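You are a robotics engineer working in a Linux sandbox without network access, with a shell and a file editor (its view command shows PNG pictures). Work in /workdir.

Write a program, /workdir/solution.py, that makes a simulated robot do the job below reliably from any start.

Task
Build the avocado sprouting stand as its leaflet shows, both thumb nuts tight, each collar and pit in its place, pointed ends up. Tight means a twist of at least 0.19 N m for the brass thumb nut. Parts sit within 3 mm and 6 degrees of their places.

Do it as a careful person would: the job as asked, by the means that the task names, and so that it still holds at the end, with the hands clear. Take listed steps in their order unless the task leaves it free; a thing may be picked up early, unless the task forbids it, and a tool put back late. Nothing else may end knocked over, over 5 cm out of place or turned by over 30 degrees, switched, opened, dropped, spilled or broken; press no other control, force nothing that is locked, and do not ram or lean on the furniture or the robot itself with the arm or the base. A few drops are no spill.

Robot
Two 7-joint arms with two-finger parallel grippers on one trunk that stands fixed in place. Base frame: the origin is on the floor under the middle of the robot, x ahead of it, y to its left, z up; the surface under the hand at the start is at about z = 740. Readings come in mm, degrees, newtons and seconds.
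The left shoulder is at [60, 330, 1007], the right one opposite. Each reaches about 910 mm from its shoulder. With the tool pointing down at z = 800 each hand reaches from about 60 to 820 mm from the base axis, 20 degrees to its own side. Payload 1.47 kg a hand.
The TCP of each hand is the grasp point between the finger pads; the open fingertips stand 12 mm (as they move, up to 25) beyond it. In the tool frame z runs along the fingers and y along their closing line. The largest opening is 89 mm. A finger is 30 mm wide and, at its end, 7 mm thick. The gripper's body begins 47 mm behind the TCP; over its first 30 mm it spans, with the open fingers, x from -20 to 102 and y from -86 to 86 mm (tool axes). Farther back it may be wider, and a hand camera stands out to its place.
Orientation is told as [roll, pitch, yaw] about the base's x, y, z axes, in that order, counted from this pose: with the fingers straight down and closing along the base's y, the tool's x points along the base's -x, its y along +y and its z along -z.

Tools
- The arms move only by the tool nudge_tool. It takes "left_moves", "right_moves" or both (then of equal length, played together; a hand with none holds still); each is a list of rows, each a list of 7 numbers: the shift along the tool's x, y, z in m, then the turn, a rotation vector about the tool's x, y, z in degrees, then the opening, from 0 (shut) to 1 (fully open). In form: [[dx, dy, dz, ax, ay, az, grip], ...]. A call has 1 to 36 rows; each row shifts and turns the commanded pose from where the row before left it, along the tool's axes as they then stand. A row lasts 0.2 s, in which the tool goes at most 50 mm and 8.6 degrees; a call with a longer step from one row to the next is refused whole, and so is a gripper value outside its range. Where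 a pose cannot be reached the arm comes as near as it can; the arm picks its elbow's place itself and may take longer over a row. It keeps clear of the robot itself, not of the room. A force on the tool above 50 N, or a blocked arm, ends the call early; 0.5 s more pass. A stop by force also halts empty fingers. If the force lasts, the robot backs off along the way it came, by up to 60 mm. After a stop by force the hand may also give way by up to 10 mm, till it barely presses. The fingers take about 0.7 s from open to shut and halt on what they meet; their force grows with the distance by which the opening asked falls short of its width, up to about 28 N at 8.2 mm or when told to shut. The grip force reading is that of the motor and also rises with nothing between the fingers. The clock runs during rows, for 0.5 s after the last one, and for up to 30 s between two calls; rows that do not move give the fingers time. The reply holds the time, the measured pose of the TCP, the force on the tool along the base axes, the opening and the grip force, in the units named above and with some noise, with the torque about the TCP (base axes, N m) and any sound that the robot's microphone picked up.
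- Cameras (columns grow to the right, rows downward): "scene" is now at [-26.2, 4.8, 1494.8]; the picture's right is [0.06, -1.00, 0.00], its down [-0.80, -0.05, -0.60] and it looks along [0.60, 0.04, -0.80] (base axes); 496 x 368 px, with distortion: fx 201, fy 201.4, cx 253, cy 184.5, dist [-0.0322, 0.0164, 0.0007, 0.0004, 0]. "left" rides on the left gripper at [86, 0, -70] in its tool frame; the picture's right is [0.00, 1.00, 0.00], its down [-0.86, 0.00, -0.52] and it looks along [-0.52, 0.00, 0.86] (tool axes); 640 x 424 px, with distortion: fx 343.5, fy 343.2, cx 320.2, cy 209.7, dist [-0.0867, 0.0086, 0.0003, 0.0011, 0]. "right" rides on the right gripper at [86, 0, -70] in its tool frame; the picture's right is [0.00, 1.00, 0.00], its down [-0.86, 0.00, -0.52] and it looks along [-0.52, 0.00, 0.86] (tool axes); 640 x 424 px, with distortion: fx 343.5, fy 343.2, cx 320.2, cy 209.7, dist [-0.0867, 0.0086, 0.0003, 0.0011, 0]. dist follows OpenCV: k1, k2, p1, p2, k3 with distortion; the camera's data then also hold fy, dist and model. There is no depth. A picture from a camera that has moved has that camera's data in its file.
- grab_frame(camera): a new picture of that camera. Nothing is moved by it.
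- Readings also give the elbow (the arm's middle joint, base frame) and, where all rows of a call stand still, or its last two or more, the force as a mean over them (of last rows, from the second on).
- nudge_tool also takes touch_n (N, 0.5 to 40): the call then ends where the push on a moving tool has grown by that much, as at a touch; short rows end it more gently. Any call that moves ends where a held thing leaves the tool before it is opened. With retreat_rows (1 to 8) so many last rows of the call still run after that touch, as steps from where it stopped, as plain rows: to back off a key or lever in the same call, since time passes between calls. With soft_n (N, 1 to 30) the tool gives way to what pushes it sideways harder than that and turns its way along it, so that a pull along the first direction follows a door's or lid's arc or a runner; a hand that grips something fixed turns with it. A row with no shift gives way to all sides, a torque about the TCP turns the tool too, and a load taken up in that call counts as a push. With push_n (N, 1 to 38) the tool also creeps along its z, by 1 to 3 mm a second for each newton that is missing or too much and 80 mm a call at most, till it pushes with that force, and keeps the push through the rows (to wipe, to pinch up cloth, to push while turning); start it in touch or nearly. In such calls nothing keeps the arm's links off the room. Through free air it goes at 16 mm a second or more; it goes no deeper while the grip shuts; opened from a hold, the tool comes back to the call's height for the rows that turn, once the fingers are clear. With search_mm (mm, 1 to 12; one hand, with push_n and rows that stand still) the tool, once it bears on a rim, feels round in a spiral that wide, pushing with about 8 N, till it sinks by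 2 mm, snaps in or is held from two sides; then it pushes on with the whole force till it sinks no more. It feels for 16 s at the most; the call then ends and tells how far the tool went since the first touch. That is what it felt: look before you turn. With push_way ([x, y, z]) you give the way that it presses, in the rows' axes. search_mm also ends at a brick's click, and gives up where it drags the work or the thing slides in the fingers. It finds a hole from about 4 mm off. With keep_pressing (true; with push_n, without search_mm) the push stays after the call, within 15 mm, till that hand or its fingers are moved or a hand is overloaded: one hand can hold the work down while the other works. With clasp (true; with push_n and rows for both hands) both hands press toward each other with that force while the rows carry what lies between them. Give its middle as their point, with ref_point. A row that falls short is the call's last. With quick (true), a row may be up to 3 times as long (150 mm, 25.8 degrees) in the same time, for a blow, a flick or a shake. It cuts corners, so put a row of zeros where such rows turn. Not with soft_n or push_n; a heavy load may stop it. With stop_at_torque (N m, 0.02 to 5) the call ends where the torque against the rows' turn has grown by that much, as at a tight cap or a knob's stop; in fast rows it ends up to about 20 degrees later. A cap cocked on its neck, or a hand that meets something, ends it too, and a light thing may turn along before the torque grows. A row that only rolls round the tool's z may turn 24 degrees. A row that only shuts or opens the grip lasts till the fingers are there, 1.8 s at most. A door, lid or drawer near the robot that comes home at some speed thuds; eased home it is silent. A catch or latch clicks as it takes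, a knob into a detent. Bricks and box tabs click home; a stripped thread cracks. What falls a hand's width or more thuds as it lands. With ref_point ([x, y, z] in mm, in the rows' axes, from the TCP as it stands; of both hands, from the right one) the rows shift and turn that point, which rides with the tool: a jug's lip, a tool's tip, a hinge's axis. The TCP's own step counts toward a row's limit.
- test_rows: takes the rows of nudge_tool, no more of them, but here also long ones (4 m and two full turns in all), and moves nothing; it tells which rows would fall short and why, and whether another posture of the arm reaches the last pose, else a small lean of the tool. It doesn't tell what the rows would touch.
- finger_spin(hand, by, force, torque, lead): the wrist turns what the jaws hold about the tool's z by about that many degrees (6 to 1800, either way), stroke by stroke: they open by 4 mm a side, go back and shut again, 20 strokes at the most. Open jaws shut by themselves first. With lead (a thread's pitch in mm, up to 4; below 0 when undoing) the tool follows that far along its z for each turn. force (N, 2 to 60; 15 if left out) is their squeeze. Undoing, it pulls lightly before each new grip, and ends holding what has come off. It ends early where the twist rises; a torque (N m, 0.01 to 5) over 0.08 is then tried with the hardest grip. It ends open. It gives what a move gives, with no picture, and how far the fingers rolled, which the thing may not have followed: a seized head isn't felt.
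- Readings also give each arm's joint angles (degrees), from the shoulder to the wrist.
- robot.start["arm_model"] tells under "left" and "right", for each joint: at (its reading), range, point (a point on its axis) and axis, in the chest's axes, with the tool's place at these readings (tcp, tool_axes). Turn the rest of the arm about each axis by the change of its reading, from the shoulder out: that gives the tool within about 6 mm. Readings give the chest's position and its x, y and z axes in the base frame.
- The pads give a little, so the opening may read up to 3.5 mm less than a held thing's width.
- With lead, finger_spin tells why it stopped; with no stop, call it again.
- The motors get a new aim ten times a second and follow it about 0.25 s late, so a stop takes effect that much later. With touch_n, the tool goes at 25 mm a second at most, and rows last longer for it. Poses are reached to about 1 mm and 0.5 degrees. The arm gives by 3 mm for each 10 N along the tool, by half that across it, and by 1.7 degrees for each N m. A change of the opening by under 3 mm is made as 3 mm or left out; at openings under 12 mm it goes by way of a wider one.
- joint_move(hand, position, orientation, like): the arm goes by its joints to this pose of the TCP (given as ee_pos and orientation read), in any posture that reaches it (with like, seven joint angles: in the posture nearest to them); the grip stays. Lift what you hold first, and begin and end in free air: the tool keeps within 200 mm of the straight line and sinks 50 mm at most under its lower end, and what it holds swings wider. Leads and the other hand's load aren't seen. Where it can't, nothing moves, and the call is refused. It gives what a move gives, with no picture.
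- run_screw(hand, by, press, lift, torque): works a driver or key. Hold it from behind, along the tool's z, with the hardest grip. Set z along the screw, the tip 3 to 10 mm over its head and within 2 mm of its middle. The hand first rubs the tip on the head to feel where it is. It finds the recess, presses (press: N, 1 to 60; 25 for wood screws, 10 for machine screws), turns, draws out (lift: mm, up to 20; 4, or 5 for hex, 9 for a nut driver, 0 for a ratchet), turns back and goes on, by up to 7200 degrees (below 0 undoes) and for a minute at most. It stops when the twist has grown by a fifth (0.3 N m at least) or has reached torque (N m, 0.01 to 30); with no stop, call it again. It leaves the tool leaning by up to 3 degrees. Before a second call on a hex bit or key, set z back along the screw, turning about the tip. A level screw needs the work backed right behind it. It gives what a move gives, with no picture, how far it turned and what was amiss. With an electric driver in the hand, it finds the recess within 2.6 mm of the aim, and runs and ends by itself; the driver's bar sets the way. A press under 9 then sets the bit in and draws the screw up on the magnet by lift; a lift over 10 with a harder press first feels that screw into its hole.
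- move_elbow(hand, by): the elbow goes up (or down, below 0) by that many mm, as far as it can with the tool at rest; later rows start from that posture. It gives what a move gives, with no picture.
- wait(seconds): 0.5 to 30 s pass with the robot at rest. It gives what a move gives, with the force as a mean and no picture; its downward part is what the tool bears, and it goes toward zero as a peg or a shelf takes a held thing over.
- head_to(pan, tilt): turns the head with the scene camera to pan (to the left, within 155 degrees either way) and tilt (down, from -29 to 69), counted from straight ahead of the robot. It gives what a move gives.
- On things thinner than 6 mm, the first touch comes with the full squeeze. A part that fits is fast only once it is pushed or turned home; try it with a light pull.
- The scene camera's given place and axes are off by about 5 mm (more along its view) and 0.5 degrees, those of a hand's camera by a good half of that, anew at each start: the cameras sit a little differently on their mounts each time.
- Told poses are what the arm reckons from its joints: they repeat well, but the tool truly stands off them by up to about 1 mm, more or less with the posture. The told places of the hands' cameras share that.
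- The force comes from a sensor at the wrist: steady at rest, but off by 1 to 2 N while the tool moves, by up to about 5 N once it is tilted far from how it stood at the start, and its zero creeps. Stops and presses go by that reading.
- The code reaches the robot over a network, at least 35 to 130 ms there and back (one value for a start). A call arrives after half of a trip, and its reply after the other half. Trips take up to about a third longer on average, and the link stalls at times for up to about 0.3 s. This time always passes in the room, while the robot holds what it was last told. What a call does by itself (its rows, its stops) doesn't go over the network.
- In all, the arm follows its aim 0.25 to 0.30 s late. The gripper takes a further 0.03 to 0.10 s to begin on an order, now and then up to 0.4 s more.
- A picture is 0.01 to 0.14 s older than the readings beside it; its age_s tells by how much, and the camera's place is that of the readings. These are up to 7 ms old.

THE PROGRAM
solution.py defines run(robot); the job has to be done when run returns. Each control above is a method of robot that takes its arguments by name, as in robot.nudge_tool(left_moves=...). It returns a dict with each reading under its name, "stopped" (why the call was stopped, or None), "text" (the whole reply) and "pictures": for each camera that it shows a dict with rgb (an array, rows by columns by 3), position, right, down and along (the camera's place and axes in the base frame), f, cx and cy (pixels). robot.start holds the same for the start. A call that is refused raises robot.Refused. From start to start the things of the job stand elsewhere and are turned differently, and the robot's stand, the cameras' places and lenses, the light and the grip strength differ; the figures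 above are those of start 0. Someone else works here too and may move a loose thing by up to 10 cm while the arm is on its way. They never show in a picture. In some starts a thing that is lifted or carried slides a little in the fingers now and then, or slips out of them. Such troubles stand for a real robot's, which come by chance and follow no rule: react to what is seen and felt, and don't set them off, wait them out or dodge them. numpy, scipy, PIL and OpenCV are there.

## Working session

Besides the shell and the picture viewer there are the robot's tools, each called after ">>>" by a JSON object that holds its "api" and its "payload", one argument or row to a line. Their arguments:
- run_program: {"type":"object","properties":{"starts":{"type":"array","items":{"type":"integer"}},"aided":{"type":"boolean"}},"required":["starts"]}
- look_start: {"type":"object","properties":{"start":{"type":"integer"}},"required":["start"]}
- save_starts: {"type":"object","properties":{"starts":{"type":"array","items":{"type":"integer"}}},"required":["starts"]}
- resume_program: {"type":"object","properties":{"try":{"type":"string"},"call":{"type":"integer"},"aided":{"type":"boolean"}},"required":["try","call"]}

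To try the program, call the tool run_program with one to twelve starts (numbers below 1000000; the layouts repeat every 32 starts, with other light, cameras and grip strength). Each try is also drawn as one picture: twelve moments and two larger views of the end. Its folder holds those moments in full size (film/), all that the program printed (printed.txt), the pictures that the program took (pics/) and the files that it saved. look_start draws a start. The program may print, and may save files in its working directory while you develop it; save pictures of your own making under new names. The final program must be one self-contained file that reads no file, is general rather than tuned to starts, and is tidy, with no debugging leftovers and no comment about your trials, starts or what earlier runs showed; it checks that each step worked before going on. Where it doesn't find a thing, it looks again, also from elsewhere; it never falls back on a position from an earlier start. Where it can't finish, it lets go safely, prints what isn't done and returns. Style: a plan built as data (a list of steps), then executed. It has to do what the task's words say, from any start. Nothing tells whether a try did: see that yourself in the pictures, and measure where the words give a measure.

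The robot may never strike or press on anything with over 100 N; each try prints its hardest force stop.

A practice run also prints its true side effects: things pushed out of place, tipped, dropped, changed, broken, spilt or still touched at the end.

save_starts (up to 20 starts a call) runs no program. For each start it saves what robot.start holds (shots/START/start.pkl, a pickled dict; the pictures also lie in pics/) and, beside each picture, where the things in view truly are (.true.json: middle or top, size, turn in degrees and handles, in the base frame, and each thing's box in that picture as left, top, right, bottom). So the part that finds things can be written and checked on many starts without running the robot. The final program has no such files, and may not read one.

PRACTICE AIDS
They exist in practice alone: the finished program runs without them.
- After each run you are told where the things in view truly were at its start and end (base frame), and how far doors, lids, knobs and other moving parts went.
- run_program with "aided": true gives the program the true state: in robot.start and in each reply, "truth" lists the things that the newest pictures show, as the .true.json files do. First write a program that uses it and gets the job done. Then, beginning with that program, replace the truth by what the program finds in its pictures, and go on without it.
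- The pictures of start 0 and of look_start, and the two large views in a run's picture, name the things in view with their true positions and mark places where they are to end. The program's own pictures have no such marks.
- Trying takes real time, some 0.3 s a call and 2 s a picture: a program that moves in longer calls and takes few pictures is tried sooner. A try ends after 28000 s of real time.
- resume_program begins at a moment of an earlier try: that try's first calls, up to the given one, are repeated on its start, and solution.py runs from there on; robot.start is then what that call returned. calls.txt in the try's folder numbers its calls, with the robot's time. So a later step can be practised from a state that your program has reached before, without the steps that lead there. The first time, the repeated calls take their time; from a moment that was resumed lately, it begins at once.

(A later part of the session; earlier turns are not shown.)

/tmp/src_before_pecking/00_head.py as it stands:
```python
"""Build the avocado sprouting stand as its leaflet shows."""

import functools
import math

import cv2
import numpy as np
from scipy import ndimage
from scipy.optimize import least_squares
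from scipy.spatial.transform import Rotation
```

```bash
cd /workdir && cat src/00_head.py src/05_sizes.py src/70_planning.py
```

```text
"""Build the avocado sprouting stand as its leaflet shows."""

import contextlib
import functools
import itertools
import math

import cv2
import numpy as np
from scipy import ndimage
from scipy.optimize import least_squares
from scipy.spatial.transform import Rotation
# ---------------------------------------------------------------- sizes (mm)
# Each part's frame stands at the middle of its foot, with z along its height.

TABLE = 740.0
BASE_HEIGHT = 22.0
POST_X = 130.0
VASE_X = 78.0
STAKE_SPOT = (39.0, 21.0)
TENON = 15.0
POST_SHOULDER = 73.0
POST_HEIGHT = 92.0
RAIL_THICKNESS = 9.0
RAIL_Z = BASE_HEIGHT - TENON + POST_SHOULDER
RAIL_TOP = RAIL_Z + RAIL_THICKNESS
VASE_Z = 16.0
VASE_HEIGHT = 100.0
BORE = 23.75
SPIGOT = 8.0
COLLAR_HEIGHT = 18.0
COLLAR_Z = VASE_Z + VASE_HEIGHT - SPIGOT
PIT_Z = COLLAR_Z + 4.5
PIT_BELLY = 17.0
PIT_PROFILE = ((-0.4, 3), (0.7, 6.6), (2.9, 10.5), (6, 13.8), (10, 16.3), (14, 17.4), (17, 17.6), (21, 17.2), (26, 15.7),
               (31, 13.1), (36, 9.4), (40, 5.3), (42.7, 1.5))
STAKE_Z = 6.0
STAKE_LENGTH = 200.0
NUT_TORQUE = 0.25
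THREAD = 6.0
PIT_DROP = 0.8
RIM_ROOM = 1.2
TURNING_ROOM = 10.0
SHOVE = 40.0
HOLDER_FLOOR = 5.0
RACK_SEATS = {"bare": (-10.0, 0.0, 48.0), "sprouted": (50.0, 0.0, 48.0), "stake": (86.0, 0.0, 12.0)}

FULL_OPENING = 88.8
ARM_SPAN = 648.9
WRIST_BACK = 246.8
WRIST_ASIDE = 76.0
CAMERA_SEAT = np.array([86.0, 0.0, -70.0])
# ---------------------------------------------------------------- planning

TIP_IN_VIEW = (-20, -10, 0, 10, 20, 30, 40, 60)
DETOURS = ((0, 0, 0), (0, 120, 0), (0, -70, 0), (0, 0, 45), (45, 0, 0))
THIN = STAKE, POST, PITS["sprouted"], PITS["leafy"]
HANDLES = {RAIL: (0, 20, 39), RACK: (0, 20, 40, 60, 80), BASE: (0, 20, 40, 60, 80), HOLDER: (0, 30), STAND: (120, 135)}


def grip_on(kind, pitch, along=0.0, lying=False):
    """The tool's pose in a part's frame when it holds the part with this pitch."""
    cos, sin = math.cos(math.radians(pitch)), abs(math.sin(math.radians(pitch)))
    aside = -np.clip(pitch / 4, -7, 7) if kind.height < 30 else 0.0
    if lying:
        along += math.copysign(max(0.0, 10 * sin + 15 * cos + 0.5 - kind.width / 2), pitch)
    turn = tool_turn(0, pitch)
    return frame((along, 0, kind.low + 10 * cos + (15 - abs(aside)) * sin) - turn @ (aside, 0, finger_reach(kind.width) - 10), turn)


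def pinch_on(kind, pitch, aside, inset, skew=0.0):
    """Like grip_on, with the part's middle this far from the pads' centre line and from their end."""
    turn = rotation((skew, 0, 0)) @ tool_turn(0, pitch)
    return frame((0, 0, kind.middle) - turn @ (aside, 0, finger_reach(kind.width) - 1.5 - inset), turn)


def grip_across(kind, pitch, height, depth):
    """Like grip_on, for a part on its side: at this height on it, with the pads reaching so far past its axis at the most."""
    turn = tool_turn(0, pitch)
    along = math.copysign(max(0.0, 10 * abs(turn[0, 2]) + 15 * abs(turn[2, 2]) - depth), pitch)
    return frame((along, 0, height) - turn @ (0, 0, finger_reach(kind.width) - 10), turn)


def either_way(sizes):
    return [value for size in sizes for value in sorted({size, -size}, reverse=True)]


def cheapest(options):
    return min(filter(None, options), key=lambda option: option.cost, default=None)


def tightness(distances):
    """What it costs to pass things at these distances."""
    return sum((12 - room) ** 2 / 10 + 20 / room - 20 / 12 if room >= 0.5 else math.inf for room in distances if room < 12)


class Grip:
    """A way to hold a part: the tool's pose in the part's frame, the turns about its axis to try and a cost of its own."""

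    def __init__(self, tool, turns, cost=0.0, only_carries=False):
        self.tool, self.turns, self.cost = tool, turns, cost
        self.sets_upright = not only_carries and tool[2, 2] < -0.1 and abs(tool[2, 1]) < 0.1


@functools.lru_cache(maxsize=None)
def grips(kind, posture):
    if kind in HANDLES:
        return [Grip(flat(0, 0, higher, turn) @ grip_on(kind, pitch, along), (0,), (abs(along) - HANDLES[kind][0]) / 4 + 10 * higher)
                for higher in (0, 2) for along in either_way(HANDLES[kind]) for turn in (0, 180)
                for pitch in either_way((0, 15, 30, 45) if kind is STAND else (0, 15))]
    turns = range(0, 360, 90 if kind.sides else 10 if posture == 1 else 15)
    pitches = (60, 50, 70, 40, 80) if posture else (0, 10, 20, 30, 40)
    if kind.layer == "pit":
        pitches = (*pitches, 100, 110, 120, 130, 140, 150) if posture else (40, 50, 60, 70) if kind is PITS["leafy"] else pitches
        behind_leaves = (40, 50) if kind is PITS["leafy"] else ()
        return [Grip(pinch_on(kind, pitch, -np.sign(pitch * (90 - abs(pitch))) * (15 - inset), inset, skew), turns,
                     cost + abs(skew) + 40 * (pitch in behind_leaves) + 5 * (pitch < 10))
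                for inset, skews, cost in ((2.7, (0,), 0), (1.2, (0,), 20), (2.7, (15, 30), 10), (-0.3, (0,), 50))
                for skew in either_way(skews) if posture or not skew for pitch in either_way(pitches)]
    if posture and kind.height < 30:
        turning = [Grip(pinch_on(kind, pitch, aside, 3.0), turns, abs(aside)) for aside in either_way((0, 4, 8, 11))
                   for pitch in either_way((55, 60, 35, 30, 90) if posture == 1 else (150, 145, 125, 120))]
        return turning + [Grip(kind.rest(2) @ grip.tool, turns) for grip in grips(kind, 0) if posture == 2]
    if kind is STAKE:
        raising = [Grip(frame((0, 0, -24 * lying)) @ grip_on(kind, pitch, lying=lying), turns,
                        60 * (lying > posture) + 50 * (pitch not in TIP_IN_VIEW))
                   for lying in (False, True)[posture > 0:] for pitch in either_way(range(30 * lying, 71, 10))]
    else:
        raising = [Grip(grip_on(kind, pitch, lying=posture > 0), turns) for pitch in either_way(pitches)]
    heights = kind.middle + {POST: 17, VASE: 32, STAKE: 42}.get(kind, 0) * np.array(either_way((0, 1, 2) if kind is STAKE else (0, 1)))
    depths = {kind.width / 2 - 0.5: 0, **{POST: {5.0: 15, -1.0: 25}, VASE: {5.0: 15}}.get(kind, {})}
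    return raising + [Grip(grip_across(kind, pitch, height, depth), turns, cost + abs(height - kind.middle) / 4, only_carries=True)
                      for depth, cost in depths.items() if posture for height in heights for pitch in either_way((90, 70, 110, 50, 130))]


class Stance:
    """One way for a hand to be at a part: the tool's pose, how wide the fingers are and which way they leave."""

    def __init__(self, cost, turn, tool, opening, way):
        self.cost, self.turn, self.tool, self.opening, self.way = cost, turn, tool, opening, way


class Move:
    """How one hand takes a part up and sets it down, in its place (final) or on the table."""

    def __init__(self, part, goal, hand, grip, pick, place):
        self.part, self.goal, self.hand, self.grip, self.pick, self.place = part, goal, hand, grip, pick, place
        self.cost = grip.cost + pick.cost + place.cost
        self.final = True


class Planner:
    EASY = 70.0
    HOPELESS = 170.0

    def __init__(self, scene, hands):
        self.scene, self.hands = scene, hands
        self.answers = {}

    def rise(self, part, pose):
        """How far a part has to go up from a pose to be free."""
        cloud = moved(pose, part.kind.core)
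        return next((z for z in range(10, 130, 4) if self.scene.clearance(cloud + z * UP, part) > 8), 130)

    def in_the_way(self, part, pose):
        """The loose parts that lie in or over a part's room at this pose. What only touches it where it is does not count."""
        cloud = moved(pose, part.kind.core) + np.arange(0, 90, 8)[:, None, None] * UP
        touching = self.scene.distances(cloud[0], part) if pose is part.pose else {}
        return [thing for thing, distance in self.scene.distances(cloud[1:].reshape(-1, 3), part).items()
                if distance < min(touching.get(thing, 0.0), 0.0) - 1 and thing.movable and thing.pose[2, 3] > pose[2, 3] - thing.kind.width
                and not (part.kind is RAIL and thing.kind in COLLARS.values())]

    def crowding(self, part, pose, tool, opening, way):
        """What it costs to bring the gripper this way to this pose and to close it there."""
        sweep = np.array([0, 12, 30, 60])[:, None, None] * way
        points = moved(tool, gripper_cloud(round(opening))) + sweep
        room = [3 * (points[0, :, 2].min() - TABLE - 1)]
        for thing, distance in self.scene.distances(points.reshape(-1, 3), part, 16.0).items() if room[0] > 0.5 else ():
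            if distance > 2 and thing.kind in THIN:
                cloud = (moved(thing.pose, thing.kind.cloud) - sweep).reshape(-1, 3)
                distance = min(distance, *(solid.distance(cloud, tool) for solid in GRIPPER_SOLIDS))
            room.append(distance - 2 * (thing.goal is None))
        if part.kind is PITS["leafy"]:
            room.append(part.kind.solids[-1].distance(points.reshape(-1, 3), pose))
        if part.kind.height > 60:
            room.append(part.kind.solids[-1 - (part.kind is PITS["leafy"])].distance(
                points[:, -len(GRIPPER_BODY):].reshape(-1, 3), pose) + 4)
        if min(room) < 0.5 or self.scene.clearance(moved(tool, gripper_cloud(round(part.kind.width))), part) < -0.6:
            return math.inf
        return tightness(room)

    def reachable(self, hand, pose, grip, rise):
        """The turns in which a hand can hold a part at this pose and lift it, each as (effort, turn, tool), the easiest first."""
        options = []
        for turn in grip.turns:
            tool = pose @ flat(0, 0, 0, turn) @ grip.tool
            slant = angle_between(tool[:3, 2], -UP)
            if slant < (82 if tool[2, 3] > TABLE + 150 else 72):
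                spare, twist = hand.spare_reach(shifted(tool, rise * UP)), abs(hand.twist(tool))
                if spare > 4 and twist < (150 if slant < 25 else 110):
                    options.append(((slant / 12) ** 2 + (twist / 60) ** 2 + 60 / spare, turn, tool))
        return sorted(options, key=lambda option: option[0])

    def stance(self, hand, part, pose, grip, rise, limit):
        """The best stance of a hand at a part in this pose that costs less than limit, or None."""
        question = hand, part, pose.tobytes(), grip, tuple(thing.pose.tobytes() for thing in self.scene.things if thing is not part)
        tried, best = self.answers.get(question, (0.0, None))
        if not best and limit > tried:
            bound = limit
            for effort, turn, tool in self.reachable(hand, pose, grip, rise):
                effort += tightness([self.scene.headroom(hand.forearm(tool), part)]) if effort < bound - 0.5 else 0.0
                for room, narrowness in ((22, 0), (12, 3)):
                    opening = min(part.kind.width + room, FULL_OPENING)
                    for way in (UP, -tool[:3, 2])[:1 + (tool[2, 2] > -0.99)]:
                        if effort + narrowness < bound - 0.5:
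                            cost = effort + narrowness + self.crowding(part, pose, tool, opening, way)
                            if cost < bound:
                                best, bound = Stance(cost, turn, tool, opening, way), cost
            self.answers[question] = limit, best
        return best if best and best.cost < limit else None

    def transfer(self, part, goal, upright_tool=False, limit=HOPELESS):
        """The best way to take a part from where it is to a goal with one hand, or None."""
        if self.in_the_way(part, part.pose) or self.in_the_way(part, goal):
            return None
        rises = self.rise(part, part.pose), self.rise(part, goal)
        best = None
        for grip in grips(part.kind, posture_of(part.pose)):
            usable = tilt(goal) > 45 or grip.sets_upright and (grip.tool[2, 2] < -0.999 or not upright_tool)
            for hand in self.hands if usable else ():
                pick = self.stance(hand, part, part.pose, grip, rises[0], limit - grip.cost)
                place = pick and self.stance(hand, part, goal, grip, rises[1], limit - grip.cost - pick.cost)
                if place:
                    best = Move(part, goal, hand, grip, pick, place)
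                    limit = best.cost
        return best

    def hardship(self, part, limit=HOPELESS):
        """What it costs at the least to take a part up; the limit if that is not less."""
        rise = self.rise(part, part.pose)
        for grip in () if self.in_the_way(part, part.pose) else grips(part.kind, posture_of(part.pose)):
            for hand in self.hands:
                stance = self.stance(hand, part, part.pose, grip, rise, limit - grip.cost)
                limit = grip.cost + stance.cost if stance else limit
        return limit

    def can_be_taken(self, part, limit=HOPELESS):
        return self.hardship(part, limit) < limit

    def shove(self, board, measure, worth):
        """The slide of a board that brings a measure of hardship lowest, if that is under worth; or None."""
        start, load = board.pose, [board, *self.scene.riders(board)]
        cloud = moved(start, board.kind.solids[0].cloud(5))
        present = self.scene.distances(cloud, board)
        best = None
        for length, way in itertools.product((SHOVE / 2, SHOVE, 1.7 * SHOVE, 2.5 * SHOVE), range(0, 360, 30)):
            step = length * compass(way)
            goal = shifted(start, step)
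            swept = self.scene.distances(np.vstack([cloud + step * share for share in (0.25, 0.5, 0.75, 1)]), board)
            if ((gap(goal, board.home) < SHOVE + 1 or board is self.scene.base) and self.scene.inland(goal[None, :3, 3]) > 50
                    and all(room > min(present.get(thing, 4), 4) - 0.5 for thing, room in swept.items() if thing not in load)):
                with self.scene.carried(board, goal):
                    rest = measure(worth) + length / 4 + max(0.0, 150 - self.scene.inland(goal[None, :3, 3])) / 5
                move = rest < worth and self.slide(board, goal)
                if move:
                    best, worth, move.final, move.cost = move, rest, False, move.cost + rest
        return best

    def slide(self, board, goal):
        """The best way to grip a board and slide it to a goal, or None."""
        best, limit = None, self.HOPELESS
        held = Thing(STAND, board.pose) if self.scene.kind_of(board) is STAND else board
        for grip in grips(held.kind, 0):
            for hand in self.hands:
                pick = self.stance(hand, held, board.pose, grip, 0, limit - grip.cost)
                with self.scene.carried(board, goal):
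                    place = pick and self.stance(hand, held, goal, grip, 0, limit - grip.cost - pick.cost)
                if place:
                    best = Move(board, goal, hand, grip, pick, place)
                    limit = best.cost
        return best

    @staticmethod
    def rests(part, posture, x, y):
        """The poses in which a part may be set down at a spot. A small one that is turned over is let go of just above it."""
        lift = TURNING_ROOM * (posture != posture_of(part.pose) and part.kind.height < 30)
        yaws = range(0, 360, 45) if posture == 1 else (heading(part.pose[:, 0]),)
        return [flat(x, y, TABLE + lift, yaw) @ part.kind.rest(posture) for yaw in yaws]

    def free_spots(self, part, posture, shun):
        """Poses on the open table, far from those to shun, where a part can be set down; the roomiest first."""
        spots = []
        for x in range(360, 721, 40):
            for y in range(-400, 401, 40):
                bare = (np.linalg.norm(self.scene.clutter - (x, y), axis=1) > 90).all()
                far = all(gap(frame((x, y, 0)), other) > 150 for other in shun)
                for pose in self.rests(part, posture, x, y) if bare and far else ():
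                    cloud = moved(pose, part.kind.cloud)
                    room = min([self.scene.inland(cloud[::5]) - 30, 70, *self.scene.distances(cloud, part, 70.0).values()])
                    if room > 15:
                        spots.append((pose, room - math.hypot(x - 500, y) / 12))
        return [pose for pose, _ in sorted(spots, key=second, reverse=True)]

    def aside(self, part, onward, shun=(), limit=math.inf):
        """A move to a free spot on the table, with the cost of going on from there; None if that is not under the limit.

        A fallen part is turned toward upright on the way. Where that is hard, it may be carried as it lies.
        """
        present = posture_of(part.pose)
        best = self.relay(part, max(present - 1, int(not part.kind.stands)), onward, shun, limit)
        if present and part.kind.stands and (not best or best.cost > self.EASY):
            return self.relay(part, present, onward, shun, best.cost - 35 if best else limit) or best
        return best

    def relay(self, part, posture, onward, shun, limit):
        start, found, least = part.pose, [], self.hardship(part) + 20
        for spot in self.free_spots(part, posture, shun)[:120] if least < min(limit, self.HOPELESS) else ():
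            part.pose = spot
            rest = onward()
            part.pose = start
            move = rest is not None and self.transfer(part, spot, limit=min(limit - rest - 20, self.HOPELESS))
            if move:
                move.final, move.cost = False, move.cost + rest + 20
            if move or rest is not None and least + rest > limit - 20:
                found.append(move)
            if len(found) > 5 or move and move.cost < self.EASY:
                break
        return cheapest(found)

    def unblocked(self, parts, own_move, places=(), depth=2):
        """The best move that one of these parts has or, if it has no good one, the move of a thing that is in its way."""
        best = cheapest(map(own_move, parts))
        for part in parts if depth and (not best or best.cost > 2 * self.EASY) else ():
            for other in self.scene.neighbours((part.pose, *places), part)[:4]:
                self.scene.things.remove(other)
                freed = own_move(part)
                self.scene.things.append(other)
                if freed and (not best or freed.cost + 40 < best.cost):
                    shun = part.pose, freed.goal, self.scene.base.pose
                    best = cheapest([best, self.unblocked([other], lambda thing: self.aside(thing, lambda: freed.cost, shun),
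                                                          depth=0 if best else depth - 1)])
            present = self.hardship(part)
            for board in self.scene.boards(part) if present > self.EASY and (not best or best.part is part or not best.part.kind.stands) else ():
                best = self.shove(board, lambda limit: self.hardship(part, limit), present - 30) or best
        return best

    def next_move(self, parts, goal, upright_tool):
        """The move that best brings one of these parts nearer to the goal, straight or by way of the table."""

        def onward(part):
            posture = posture_of(part.pose)
            if posture and part.kind.height < 30:
                turns = (self.transfer(part, pose) for pose in self.rests(part, posture - 1, *part.pose[:2, 3]))
                return next((move.cost + 30 * posture for move in turns if move and move.cost < self.EASY), None)
            move = self.transfer(part, goal, upright_tool)
            return move and move.cost

        def own_move(part):
            move = self.transfer(part, goal, upright_tool)
            if move and move.cost < self.EASY or self.in_the_way(part, goal):
                return move
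            return self.aside(part, lambda: onward(part), limit=move.cost if move else math.inf) or move

        self.answers.clear()
        return cheapest(self.transfer(part, goal, upright_tool, self.EASY) for part in parts) or self.unblocked(parts, own_move, (goal,))

    def room_making(self, places):
        """A move for a part that the growing stand would hem in, or None."""
        base = self.scene.base
        self.answers.clear()

        def remoteness(_):
            tools = [base.pose @ place.goal @ frame((0, 0, 30), TOOL_DOWN) for place in places if place.kind is NUT]
            return 4 * max(0.0, 40 - min(max(hand.spare_reach(tool) for hand in self.hands) for tool in tools))

        nearer = remoteness(0) > 120 and self.shove(base, remoteness, remoteness(0))
        if nearer:
            return nearer
        for part in [thing for thing in self.scene.things if thing.movable]:
            first = next(index for index, place in enumerate(places) if place.kind is part.kind)

            def onward():
                with self.scene.filled(places[:first]):
                    move = self.transfer(part, base.pose @ places[first].goal, part.kind is NUT)
                return move and move.cost

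            cloud = moved(part.pose, part.kind.cloud)
            if BASE.solids[0].distance(cloud, base.pose) < 90:
                with self.scene.filled(places[:first]):
                    free = self.can_be_taken(part, self.EASY / 2) and STAND_ROOM.distance(cloud, base.pose) > 0
                move = not free and self.unblocked([part], lambda thing: self.aside(thing, onward))
                if move:
                    return move
        return None

    def route(self, hand, goal):
        """Poses that take a hand, with what it holds, to a goal over all that is in the way.

        A detour tells how far the way is drawn toward the robot at first, midway and at last.
        """
        cloud = np.vstack([gripper_cloud(width) for width in {round(hand.opening), round(hand.opening if hand.part else hand.asked)}])
        if hand.part:
            cloud = np.vstack([cloud, moved(hand.hold, hand.part.kind.cloud)])

        def clearance(pose):
            return min(self.scene.clearance(moved(pose, cloud), hand.part), self.scene.headroom(hand.forearm(pose), hand.part) + 8)

        start, spare = hand.aim, 90 if hand.strained else 15
        leaving, arriving = (min(16.0, clearance(pose) - 1) for pose in (start, goal))
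        lowest = max(start[2, 3], goal[2, 3])
        best = -math.inf, None
        for height, (first, midway, last) in itertools.product(np.arange(lowest, max(1240, lowest + 1), 25), DETOURS):
            up, down = hand.climb(start, height, spare, first), hand.climb(goal, height, spare, last)[::-1]
            middle = shifted(hand.line(up[-1], down[0], count=2)[0], (-midway, 0, 0))
            across = [up[-1], hand.within_reach(hand.clear_of_shoulder(middle), spare), down[0]]
            slack = 0.0
            for corners, need, worst in ((up, leaving, -11.0), (across, 16.0, -math.inf), (down, arriving, -math.inf)):
                for pose in hand.through(corners, 15.0):
                    if slack > best[0]:
                        slack = min(slack, max(clearance(pose) - need, worst))
            if slack > best[0]:
                best = slack, up + across + down
            if slack == 0:
                break
        if best[0] < -12:
            raise Trouble("there is no free way for the hand")
        return hand.through(best[1])
```

```bash
cd /workdir && cat src/90_plan.py src/75_looking.py; cat dev/build.sh
```

```text
# ---------------------------------------------------------------- the plan


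class Place:
    """Where a part belongs, in the base's frame.

    depth: how far it goes down from where it can first meet a rim. push: the force that ends its way down.
    slack: how near to its seat it has to get. thread: how much further it is screwed. lean: how aslant it may look there.
    """

    def __init__(self, kind, spot, depth=0.0, push=0.0, slack=2.5, thread=0.0, lean=5.5):
        self.kind, self.goal, self.depth, self.push = kind, frame(spot), depth, push
        self.slack, self.thread, self.lean = slack, thread, lean


ENDS = {"NEW": -POST_X, "IN LEAF": POST_X}
LABELS = {"NEW": -VASE_X, "SPROUTED": 0.0, "IN LEAF": VASE_X}
PIT_PLACES = {f"the {name} pit": Place(kind, (x, 0, PIT_Z), lean=4.3) for (name, kind), x in zip(PITS.items(), LABELS.values())}
PARTS = {
    **{f"the post at the {end} end": Place(POST, (x, 0, BASE_HEIGHT - TENON), TENON, 10) for end, x in ENDS.items()},
    "the rail": Place(RAIL, (0, 0, RAIL_Z), POST_HEIGHT - POST_SHOULDER, 3),
    **{f"the thumb nut at the {end} end": Place(NUT, (x, 0, RAIL_TOP), 5, 4, thread=THREAD, lean=12) for end, x in ENDS.items()},
    **{f"the vase at {label}": Place(VASE, (x, 0, VASE_Z), RAIL_TOP - VASE_Z, 5) for label, x in LABELS.items()},
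    **{f"the {name} collar": Place(kind, (x, 0, COLLAR_Z), SPIGOT + 2, 5) for (name, kind), x in zip(COLLARS.items(), LABELS.values())},
    **PIT_PLACES,
    "the stake": Place(STAKE, (*STAKE_SPOT, STAKE_Z), RAIL_TOP - STAKE_Z, 3, slack=4),
}

PLAN = [
    ("finding the base and the parts", Builder.survey, ()),
    ("making room around the base", Builder.make_room, ()),
    *[(name, Builder.build_in, (place,)) for name, place in PARTS.items()],
    ("the last check", Builder.check_all, (list(PIT_PLACES.values()),)),
]


def run(robot):
    builder = Builder(robot, list(PARTS.values()))
    pending = list(PLAN)
    try:
        while pending:
            _, action, arguments = pending[0]
            action(builder, *arguments)
            pending.pop(0)
        print("The stand is built.")
    except MISHAPS as trouble:
        print(f"Stopped because {trouble}. Not done: {', '.join(name for name, _, _ in pending)}.")
    finally:
        with contextlib.suppress(*MISHAPS):
            builder.clear_off()
# ---------------------------------------------------------------- getting about and looking

SIDE_VIEWS = (-110, 110)


class Lookout:
    """Moves the hands over the table and keeps the scene up to date with their cameras."""

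    def __init__(self, robot, places):
        self.link = Link(robot)
        self.hands = [Hand(self.link, "left", 1), Hand(self.link, "right", -1)]
        self.scene = Scene(places)
        self.planner = Planner(self.scene, self.hands)
        self.stand_just_found = False
        self.shifts = itertools.cycle(((-40, 60), (40, -50), (0, 0), (-90, -40), (20, 110)))

    def lose(self, part, why):
        if part is self.scene.base:
            part.doubtful = True
        else:
            self.scene.forget(part)
        return Trouble(why)

    def check_grip(self, hand, stopped=None):
        if hand.part and (hand.opening < hand.asked + 2.5 or "left the tool" in (stopped or "")):
            part, hand.part, hand.way_out = hand.part, None, UP
            part.pose = hand.pose @ hand.hold
            raise self.lose(part, "the part slipped out of the fingers")

    def travel(self, hand, goal):
        stopped = hand.play(self.planner.route(hand, goal))
        self.check_grip(hand, stopped)
        miss = as_six(inverse(goal) @ hand.pose)
        if stopped or np.linalg.norm(miss[:3]) > 6 or np.linalg.norm(miss[3:]) > 3:
            hand.strained = True
            raise Trouble(f"the {hand.name} hand did not get to its pose ({stopped or 'out of reach'})")

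    def park(self, hand):
        if gap(hand.aim, hand.parking) > 20:
            self.travel(hand, hand.parking)

    def go(self, hand, goal):
        """Take a hand to a pose by a free way, with the other hand out of it."""
        self.park(self.hands[hand is self.hands[0]])
        if hand.cramped() and not hand.part:
            hand.play(self.planner.route(hand, hand.rest))
            hand.reset()
        self.travel(hand, goal)

    def look_from(self, hand, tool):
        """A picture from this pose, or from as near as the arm and the things around allow."""
        hand.asked = FULL_OPENING
        tool = hand.within_reach(tool, 20)
        while min(self.scene.clearance(moved(tool, gripper_cloud(round(FULL_OPENING)))), self.scene.headroom(hand.forearm(tool))) < 18:
            tool = hand.within_reach(shifted(tool, 10 * UP), 20)
        self.go(hand, tool)
        return hand.picture()

    def look_around(self, hand, point, twists, pitch=0.0):
        """Pictures from several sides, with the fingers over a point."""
        ahead = heading(point - hand.shoulder) + 180
        twists = sorted(twists, reverse=hand.twist(hand.aim) > 0)
        return [self.look_from(hand, frame(point, tool_turn(ahead + twist, pitch))) for twist in twists]

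    def nearer_hand(self, point):
        """The hand that is nearer to a point; one that is out of its parking place counts as a little nearer."""
        return min(self.hands, key=lambda hand: np.linalg.norm(point - hand.shoulder) - 40 * (gap(hand.aim, hand.parking) > 20))

    def look_over(self, part):
        """Pictures of a part from above and from several sides."""
        cloud = moved(part.pose, part.kind.cloud)
        point = np.r_[cloud[:, :2].mean(0), cloud[:, 2].max() + 60]
        return self.look_around(self.nearer_hand(point), point, (-100, 0, 100))

    def look_aslant(self, pit):
        """Pictures of a seated pit from its sides, which show how it leans. The fingers stay above any leaves."""
        point = moved(pit.pose, (0, 0, PIT_BELLY)) + (135 if pit.kind is PITS["leafy"] else 50) * UP
        return self.look_around(self.nearer_hand(point), point, SIDE_VIEWS, -20)

    def overview(self, shift=(0, 0)):
        """Pictures straight down on the whole table."""
        turn = tool_turn(180, 31)
        return [self.look_from(hand, frame((x + shift[0], (y + shift[1]) * hand.side, 1150) - turn @ CAMERA_SEAT, turn))
                for hand in self.hands for x, y in ((450, 330), (740, 330), (690, 50), (450, 50))]

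    def find_base(self):
        """Look over the table, from other places each time, till the stand's base shows. Gives its pose and the pictures."""
        for shift in ((0, 0), *itertools.islice(self.shifts, 3)):
            pictures = self.overview(shift)
            for pose in self.scene.chart(pictures).find_base():
                return flat(*pose[:2, 3], TABLE, heading(pose[:, 0])), pictures
        raise Trouble("the stand's base is not in sight")

    def survey(self):
        """Find the stand's base, calibrate the cameras on it and find the parts."""
        for hand in self.hands:
            hand.set_opening(FULL_OPENING)
            hand.reset()
        base, pictures = self.find_base()
        around = [picture for hand in self.hands[::-1]
                  for picture in self.look_around(hand, np.r_[base[:2, 3], 985], (-135, -45, 45, 135))]
        base, agreement = calibrate(around + pictures[2:4] + pictures[6:8], [hand.mount for hand in self.hands], base)
        if agreement < 0.5:
            raise Trouble("the cameras' views of the base do not agree")
        for hand in self.hands:
            hand.aim = hand.pose
        for picture in pictures:
            picture.recalibrated()
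        self.scene.base = self.scene.add(BASE, Views(pictures + around).facing(BASE, base))
        self.scene.take_stock(pictures + around)

    def look_for(self, kind):
        """Look over the table again if any part is missing, then closely where it was lost, and go on till one of this kind is found."""
        mirages = []
        for part in list(self.scene.things):
            if part.doubtful and not part.lost and not self.examine(part):
                self.scene.forget(part)
        for _ in range(4):
            for part in self.scene.take_stock(self.overview(next(self.shifts)), mirages) if self.scene.incomplete() else ():
                if not self.examine(part):
                    self.scene.things.remove(part)
                    mirages.append(part)
            while self.scene.shadows:
                shadow = self.scene.shadows.pop()
                if self.scene.missing(shadow.kind) and not self.examine(self.scene.add(shadow.kind, shadow.pose, doubtful=True)):
                    self.scene.things.pop()
            if self.scene.loose(kind):
                return
        raise Trouble("the part is nowhere in sight")

    def examine(self, part):
        """Find out from close by how a part lies that may have fallen or rolled. Gives whether it is there."""
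        for _ in range(2):
            before = part.pose
            pose, merit = self.scene.search(self.scene.views(self.look_over(part), part), part.kind, before)
            if merit < part.kind.seen:
                return False
            part.pose = pose
            if gap(pose, before) < 50:
                break
        part.doubtful = False
        return True

    def look_at(self, hand, part):
        """Measure a loose part from where the hand is. Gives how far it is from where it was thought to be, or None if unseen."""
        kind, picture = self.scene.kind_of(part), hand.picture()
        leeway = 0.02 if kind is not RAIL and tilt(part.pose) < 2 else 1.5 if kind is RAIL or kind.layer == "pit" else 0.4
        pose, merit = self.scene.views([picture], part).study(kind, part.pose, (6, 6, leeway, leeway, leeway, 4))
        if merit < kind.glimpsed:
            return None
        shift = float(np.linalg.norm(moved(pose, (0, 0, kind.middle)) - moved(part.pose, (0, 0, kind.middle))))
        if shift > 5 or not picture.flat:
            self.scene.carry(part, pose)
        return shift

    def measure_stand(self, pictures):
        """Take a new measure of the stand. Gives whether the pictures show it near where it was."""
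        base = self.scene.base
        pose, agreement = self.scene.views(pictures, base).measure(self.scene.kind_of(base), base.pose, (2, 2, 0.01, 0.01, 0.01, 0.8))
        if agreement > 0.5 and (gap(pose, base.pose) > 5 or not pictures[0].flat):
            self.scene.carry(base, pose)
        return agreement > 0.5 or agreement > 0.3 and gap(pose, base.pose) < 1.5

    def find_stand(self):
        """Look for the stand after it has been shifted."""
        base = self.scene.base
        if not self.measure_stand(self.look_over(base)):
            pose, _ = self.find_base()
            self.scene.carry(base, max((pose, pose @ flat(0, 0, 0, 180)), key=lambda trial: trial[:3, 0] @ base.pose[:3, 0]))
            if not self.measure_stand(self.look_over(base)):
                raise Trouble("the stand is not in sight")
        base.doubtful, self.stand_just_found = False, True

    def measure_collar(self, pit_place, pictures):
        """The seat that a pit's collar offers, as the pictures show it."""
        collar = min((thing for thing in self.scene.things if thing.kind in COLLARS.values()),
                     key=lambda thing: gap(thing.pose, self.scene.base.pose @ pit_place))
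        upright = flat(*collar.pose[:2, 3], TABLE + COLLAR_Z)
        pose, agreement = self.scene.views(pictures, collar).measure(collar.kind, upright, (1.5, 1.5, 0.02, 0.02, 0.02, 1))
        if agreement > 0.4:
            depth = unit(pictures[0].pose[:3, 2] * (1, 1, 0)) * pictures[0].flat
            collar.pose = shifted(pose, depth * (depth @ (upright - pose)[:3, 3]))
        return frame((*collar.pose[:2, 3], TABLE + PIT_Z), self.scene.base.pose[:3, :3])

    def sits_right(self, part, pictures, lean):
        """Whether the pictures show a built-in part in its place. Its pose is noted if they show it at all."""
        self.measure_stand(pictures)
        views, middle = self.scene.views(pictures, part), (0, 0, part.kind.middle)
        goal = self.measure_collar(part.goal, pictures) if part.kind.layer == "pit" else self.scene.base.pose @ part.goal
        supposed = frame(goal[:3, 3], swing(part.pose[:3, 2], UP) @ part.pose[:3, :3])
        if part.kind.layer == "pit":
            pose, merit = views.study(part.kind, supposed, (1, 1, 1, 8, 8, 8))
        else:
            pose, merit = views.as_supposed(part.kind, supposed)
        if merit < part.kind.seen:
            return False
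        part.pose = pose
        return np.linalg.norm(moved(pose, middle) - moved(goal, middle)) < 3 and tilt(pose) < lean

    def confirm(self, part, lean, hand=None):
        """Make sure that a part sits in its place, at first from where a hand is; if it doesn't, it counts as loose again."""
        pit = part.kind.layer == "pit"
        if hand and not pit and self.sits_right(part, [hand.picture()], lean):
            return
        if self.sits_right(part, self.look_aslant(part) if pit else self.look_over(part), lean):
            return
        part.goal, part.doubtful = None, not pit or gap(part.pose, self.scene.base.pose @ part.goal) > 3 or tilt(part.pose) < lean
        raise Trouble("the part does not sit right")
#!/bin/bash
# build.sh [dev [extra python]]
cd /workdir; python - "$@" <<'P'
import glob,sys
parts=[open(f).read().strip('\n') for f in sorted(glob.glob('src/*.py'))]
s=parts[0]+'\n\n'+'\n\n\n'.join(parts[1:])+'\n'
if len(sys.argv)>1: s+=open('dev/tail.py').read()+'\n'+'\n'.join(sys.argv[2:])+'\n'
compile(s,'solution.py','exec'); open('solution.py','w').write(s); print(len(s.splitlines()),'lines')
P
```

```bash
cd /workdir && cat dev/tail.py; cat dev/held.py; ls runs | tail -30
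```

```text
# ======== development only
import pickle, time, traceback
_LOG=open('log.txt','w')
def log(*a): print(*a,file=_LOG,flush=True)
np.set_printoptions(precision=1,suppress=True,linewidth=200)
NAME={id(v):k for k,v in list(globals().items()) if isinstance(v,Kind)}; NAME.update({id(v):k for d in (COLLARS,PITS) for k,v in d.items()})
_N={'call':0,'pic':0,'B':None}
def six(T): return np.r_[T[:3,3],rotation_vector(T[:3,:3])]
_call=Link.call
def call(self,control,**a):
    r=_call(self,control,**a); _N['call']+=1
    h=a.get('hand') or ('left' if 'left_moves' in a else 'right')
    o={k:(np.round(v,2).tolist() if k=='push_way' else v) for k,v in a.items() if 'moves' not in k and k not in('hand','like','position','orientation')}
    hand=[x for x in _N['B'].hands if x.name==h][0]
    log(f"  #{_N['call']} t{r['time_s']:.0f} {h[0]} {control[:6]} n{len(a.get(h+'_moves',[]))} {o or ''} p{hand.pose[:3,3]} a{tool_angles(hand.pose[:3,:3])} F{np.array(r[h+'_ft_force'])} w{r[h+'_gripper_width']}",('STOP '+str(r['stopped']).replace('the force on the tool changed by as much as was asked','touch').split('; the commanded')[0].replace('stopped in ','').replace(' (left hand)','').replace(' (right hand)','')) if r['stopped'] else '', 'q%s'%np.array(r[h+'_joint angles']).round().astype(int) if len(a.get(h+'_moves',[]))>7 else '')
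    if control=='finger_spin' and not _N.get('fs'): _N['fs']=1; log(r['text'].replace('\n',' | '), [k for k in r if not k.startswith(('left','right'))])
    extra=[l for l in r['text'].split('\n') if not l.startswith(('left_','right_','time_s','chest','head'))and l.strip()]
    if extra and ('push_n' in a or control=='finger_spin' or any('sound' in l or 'hear' in l for l in extra)): log('      ',' | '.join(extra)[:500], 'M',r[h+'_moment'])
    return r
Link.call=call
_picture=Hand.picture
def picture(self):
    p=_picture(self); _N['call']+=1; _N['pic']+=1; p.n=_N['pic']
    pickle.dump(dict(rgb=p.rgb,told=p.told,told_tool=p.told_tool,focal=p.focal,centre=p.centre,distortion=p.distortion,mount=p.mount.copy(),opening=p.opening,hand=self.name,
        truth=_N.get('truth'),call=_N['call'],held=(NAME[id(self.part.kind)],self.hold) if self.part else None,things=[(NAME[id(t.kind)],t.pose,t.goal) for t in _N['B'].scene.things]),open('p%03d.pkl'%p.n,'wb'))
    return p
Hand.picture=picture
_grab=None
def _wrap(cls,name,before=None,after=None):
    f=getattr(cls,name)
    def g(self,*a,**k):
        if before: before(self,*a,**k)
        r=f(self,*a,**k)
        if after: after(self,r,*a,**k)
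        return r
    setattr(cls,name,g)
def _spy(s,r,*a):
    _N['B']=s; g=r.grab_frame
    def grab(**k):
        x=g(**k); _N['truth']=x.get('truth'); return x
    try: r.grab_frame=grab
    except Exception as e: log('nospy',e)
_wrap(Builder,'__init__',before=_spy)
_KIND={NAME[id(v)]:v for v in [*[v for v in list(globals().values()) if isinstance(v,Kind)],*COLLARS.values(),*PITS.values()]}
def _dump(b,st,tag='s'):
    i=list(PARTS.values()).index(st); _N['step']=i; log('STEP',i,list(PARTS)[i],'t%.1f'%b.link.reply['time_s'],'cpu %.0f'%time.process_time())
    th=[(NAME[id(t.kind)],{k:v for k,v in vars(t).items() if k not in('kind','bounded','boxes')}) for t in b.scene.things]
    pickle.dump(dict(t=b.link.reply['time_s'],things=th,table=b.scene.table,clutter=b.scene.clutter,hands=[dict(mount=h.mount,seats=h.seats,aim=h.aim,asked=h.asked) for h in b.hands]),open(tag+'%02d.pkl'%i,'wb'))
def _load(b,blob):
    import base64
    d=pickle.loads(base64.b64decode(blob)); b.scene.table=d['table']; b.scene.clutter=d.get('clutter',b.scene.clutter); _N['on']=True
    for n,v in d['things']:
        t=b.scene.add(_KIND[n],v['pose']); vars(t).update(v)
        if t.goal is not None: t.goal=[p.goal for p in PARTS.values() if p.kind is t.kind and np.allclose(p.goal,t.goal)][0]
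        if n=='BASE': b.scene.base=t
    for h,v in zip(b.hands,d['hands']): vars(h).update(v); h.aim=v.get('aim',h.pose)
_wrap(Builder,'build_in',before=_dump)
_wrap(Scene,'take_stock',before=lambda s,*a,**k:_N.update(on=False),after=lambda s,r,*a,**k:(_N.update(on=True),log('STOCK',[(NAME[id(t.kind)],*t.pose[:3,3].round().astype(int).tolist()) for t in s.things if t.goal is None],[h.mount for h in _N['B'].hands])))
_wrap(Builder,'lower',before=lambda s,h,t,*d,**k:(_N.update(pk=0),log('    home',(t@inverse(h.hold))[:3,3])),after=lambda s,r,h,t,*d,**k:log('LOWER',NAME[id(h.part.kind)],r,'pecks',_N['pk'],(h.pose@h.hold-t)[:3,3],'tilt %.1f'%angle_between((h.pose@h.hold)[:3,2],t[:3,2])))
_np=next_peck
def next_peck(m): _N['pk']+=1; return _np(m)
def _tt(p):
    th=_N.get('truth'); th=th['things'] if isinstance(th,dict) else th or []
    c=moved(p.pose,(0,0,p.kind.middle)); key={'STAKE':'stake','NUT':'nut','VASE':'glass','POST':'post','RAIL':'vase rail'}.get(NAME[id(p.kind)],NAME[id(p.kind)])
    t=sorted([t for t in th if key in t['name']],key=lambda t:np.linalg.norm(c-t['centre']))
    return 'TRUE t%s %s'%(t[0]['tilt'],t[0]['centre']) if t else ''
_wrap(Builder,'poise',after=lambda s,r,h,t:log('POISE',r,(h.pose@h.hold@frame((0,0,17))-t@frame((0,0,17)))[:3,3].round(2).tolist(),'lean',np.degrees((h.pose@h.hold)[:2,2]),'seat',t[:3,3],'nominal',(t-s.scene.base.pose@list(PARTS.values())[_N['step']].goal)[:2,3]))
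_wrap(Builder,'sits_right',after=lambda s,r,p,P,l:log('SITS',NAME[id(p.kind)],bool(r),len(P),(p.pose-s.scene.base.pose@p.goal)[:3,3],'tilt %.1f'%tilt(p.pose),np.degrees(p.pose[:2,2]),_tt(p)))
_wrap(Builder,'examine',after=lambda s,r,p:log('EXAMINED',NAME[id(p.kind)],r,p.pose[:3,3],p.pose[:3,2],_tt(p)))
def _lf(tag):
    def f(v,r,kind,pose,*a,**k):
        if _N.get('on') and len(v.pictures)<=3:
            c=(0,0,kind.low); log(f"    {tag} {NAME[id(kind)]} p{[p.n for p in v.pictures]} ag{r[1]:.2f} at{r[0][:3,3]} d{moved(r[0],c)-moved(pose,c)} r{rotation_vector(r[0][:3,:3]@pose[:3,:3].T)}")
    return f
_wrap(Views,'study',after=_lf('study')); _wrap(Views,'measure',after=lambda v,r,k,*a:_lf('meas')(v,r,k,*a) if k in(BASE,STAND) else None)
_wrap(Builder,"measure_hold",after=lambda s,r,h,p,*a:log(f"    hold p{p.n} {a} ag{r[1]:.2f}",as_six(inverse(h.pad())@r[0]@inverse(h.hold)@h.pad())))
_st=Builder.sight_tip
def _sight(s,h,p,*a):
    a0=(p.tool@h.hold)[:3,3]; _st(s,h,p,*a); log(f'    tip p{p.n}',(p.tool@h.hold)[:3,3]-a0,'from hole',((p.tool@h.hold)[:3,3]-moved(s.scene.base.pose,(*STAKE_SPOT,RAIL_TOP))))
Builder.sight_tip=_sight
_lm=(lambda s,m,*a:log('  NO MOVE') if not m else log(f"  MOVE {NAME[id(m.part.kind)]} {m.part.pose[:3,3]} {m.hand.name} final={m.final} to {m.goal[:3,3]} cost {m.cost:.0f}",*[f'{tool_angles(x.tool[:3,:3]).round()} c{x.cost:.0f}' for x in (m.pick,m.place)]))
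_wrap(Planner,'next_move',after=_lm); _wrap(Planner,'room_making',after=_lm)
_wrap(Builder,'make_room',before=lambda b:_dump(b,b.scene.places[0],'r'))
import sys
_wrap(Builder,'recover',before=lambda b:log(traceback.format_exc()) if sys.exc_info()[0] not in (None,Trouble) else None)
_init=Trouble.__init__
def _ti(self,*a): log('TROUBLE',*a); _init(self,*a)
Trouble.__init__=_ti
PLAN[:]=[(n,(lambda b,*x,f=a.__name__:getattr(b,f)(*x)),x) for n,a,x in PLAN]
_run=run
def run(robot):
    try: _run(robot); log('END t%.0f cpu %.0f pics %d'%(_N['B'].link.reply['time_s'],time.process_time(),_N['pic']))
    except Exception:
        log(traceback.format_exc()); print(traceback.format_exc()[-90:])
    try:
        r=robot.grab_frame(camera='scene'); th=r.get('truth')
        if th:
            th=th['things'] if isinstance(th,dict) else th
            pickle.dump(th,open('truth_end.pkl','wb'))
    except Exception as e: log('notruth',e)
# held.py RUN cols n.. : crops of the held part with the hold drawn that stood after that picture (green) and before it (red)
exec(open('/workdir/dev/env.py').read())
out=[]
for a in sys.argv[2:]:
    run,n=a.split(':'); n=int(n); p=lp(run,n); k=KIND[p.held[0]]; im=cv2.resize(p.rgb,None,fx=2,fy=2,interpolation=cv2.INTER_CUBIC)
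    P=p.pixels(moved(p.tool@p.held[1],k.cloud))*2; c=np.clip(P.mean(0),(230,230),(1280-230,848-230)).astype(int)
    for e in k.all_edges(p,p.tool@p.held[1]):
        for q in p.pixels(moved(p.tool@p.held[1],e.points))[::2]: cv2.circle(im,tuple((q*2+.5).round().astype(int)),1,(255,0,0),-1)
    im=im[c[1]-230:c[1]+230,c[0]-230:c[0]+230].copy(); cv2.putText(im,a[-9:],(4,14),0,.5,(255,0,0)); out.append(im)
tile(out,int(sys.argv[1]))
024_start184
024_start185
024_start186
024_start188
024_start189
024_start191
025_start193
025_start195
025_start196
025_start199
025_start201
025_start205
025_start215
025_start223
026_start226
026_start229
026_start230
026_start232
026_start235
026_start236
026_start238
026_start239
027_start224
027_start240
027_start241
027_start242
027_start243
027_start244
027_start245
027_start246
```

```bash
cd /workdir && for d in runs/025* runs/026* runs/027*; do echo == $d; awk '/STEP the stake/{f=1} /STEP the last/{f=0} f' $d/log.txt | grep -E "MOVE|LOWER|TIP|TROUBLE" | cut -c1-170 | head -8; done
```

```text
== runs/025_start193
== runs/025_start195
== runs/025_start196
== runs/025_start199
== runs/025_start201
== runs/025_start205
== runs/025_start215
== runs/025_start223
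== runs/026_start226
== runs/026_start229
== runs/026_start230
== runs/026_start232
== runs/026_start235
== runs/026_start236
== runs/026_start238
== runs/026_start239
== runs/027_start224
== runs/027_start240
== runs/027_start241
== runs/027_start242
== runs/027_start243
== runs/027_start244
== runs/027_start245
== runs/027_start246
```

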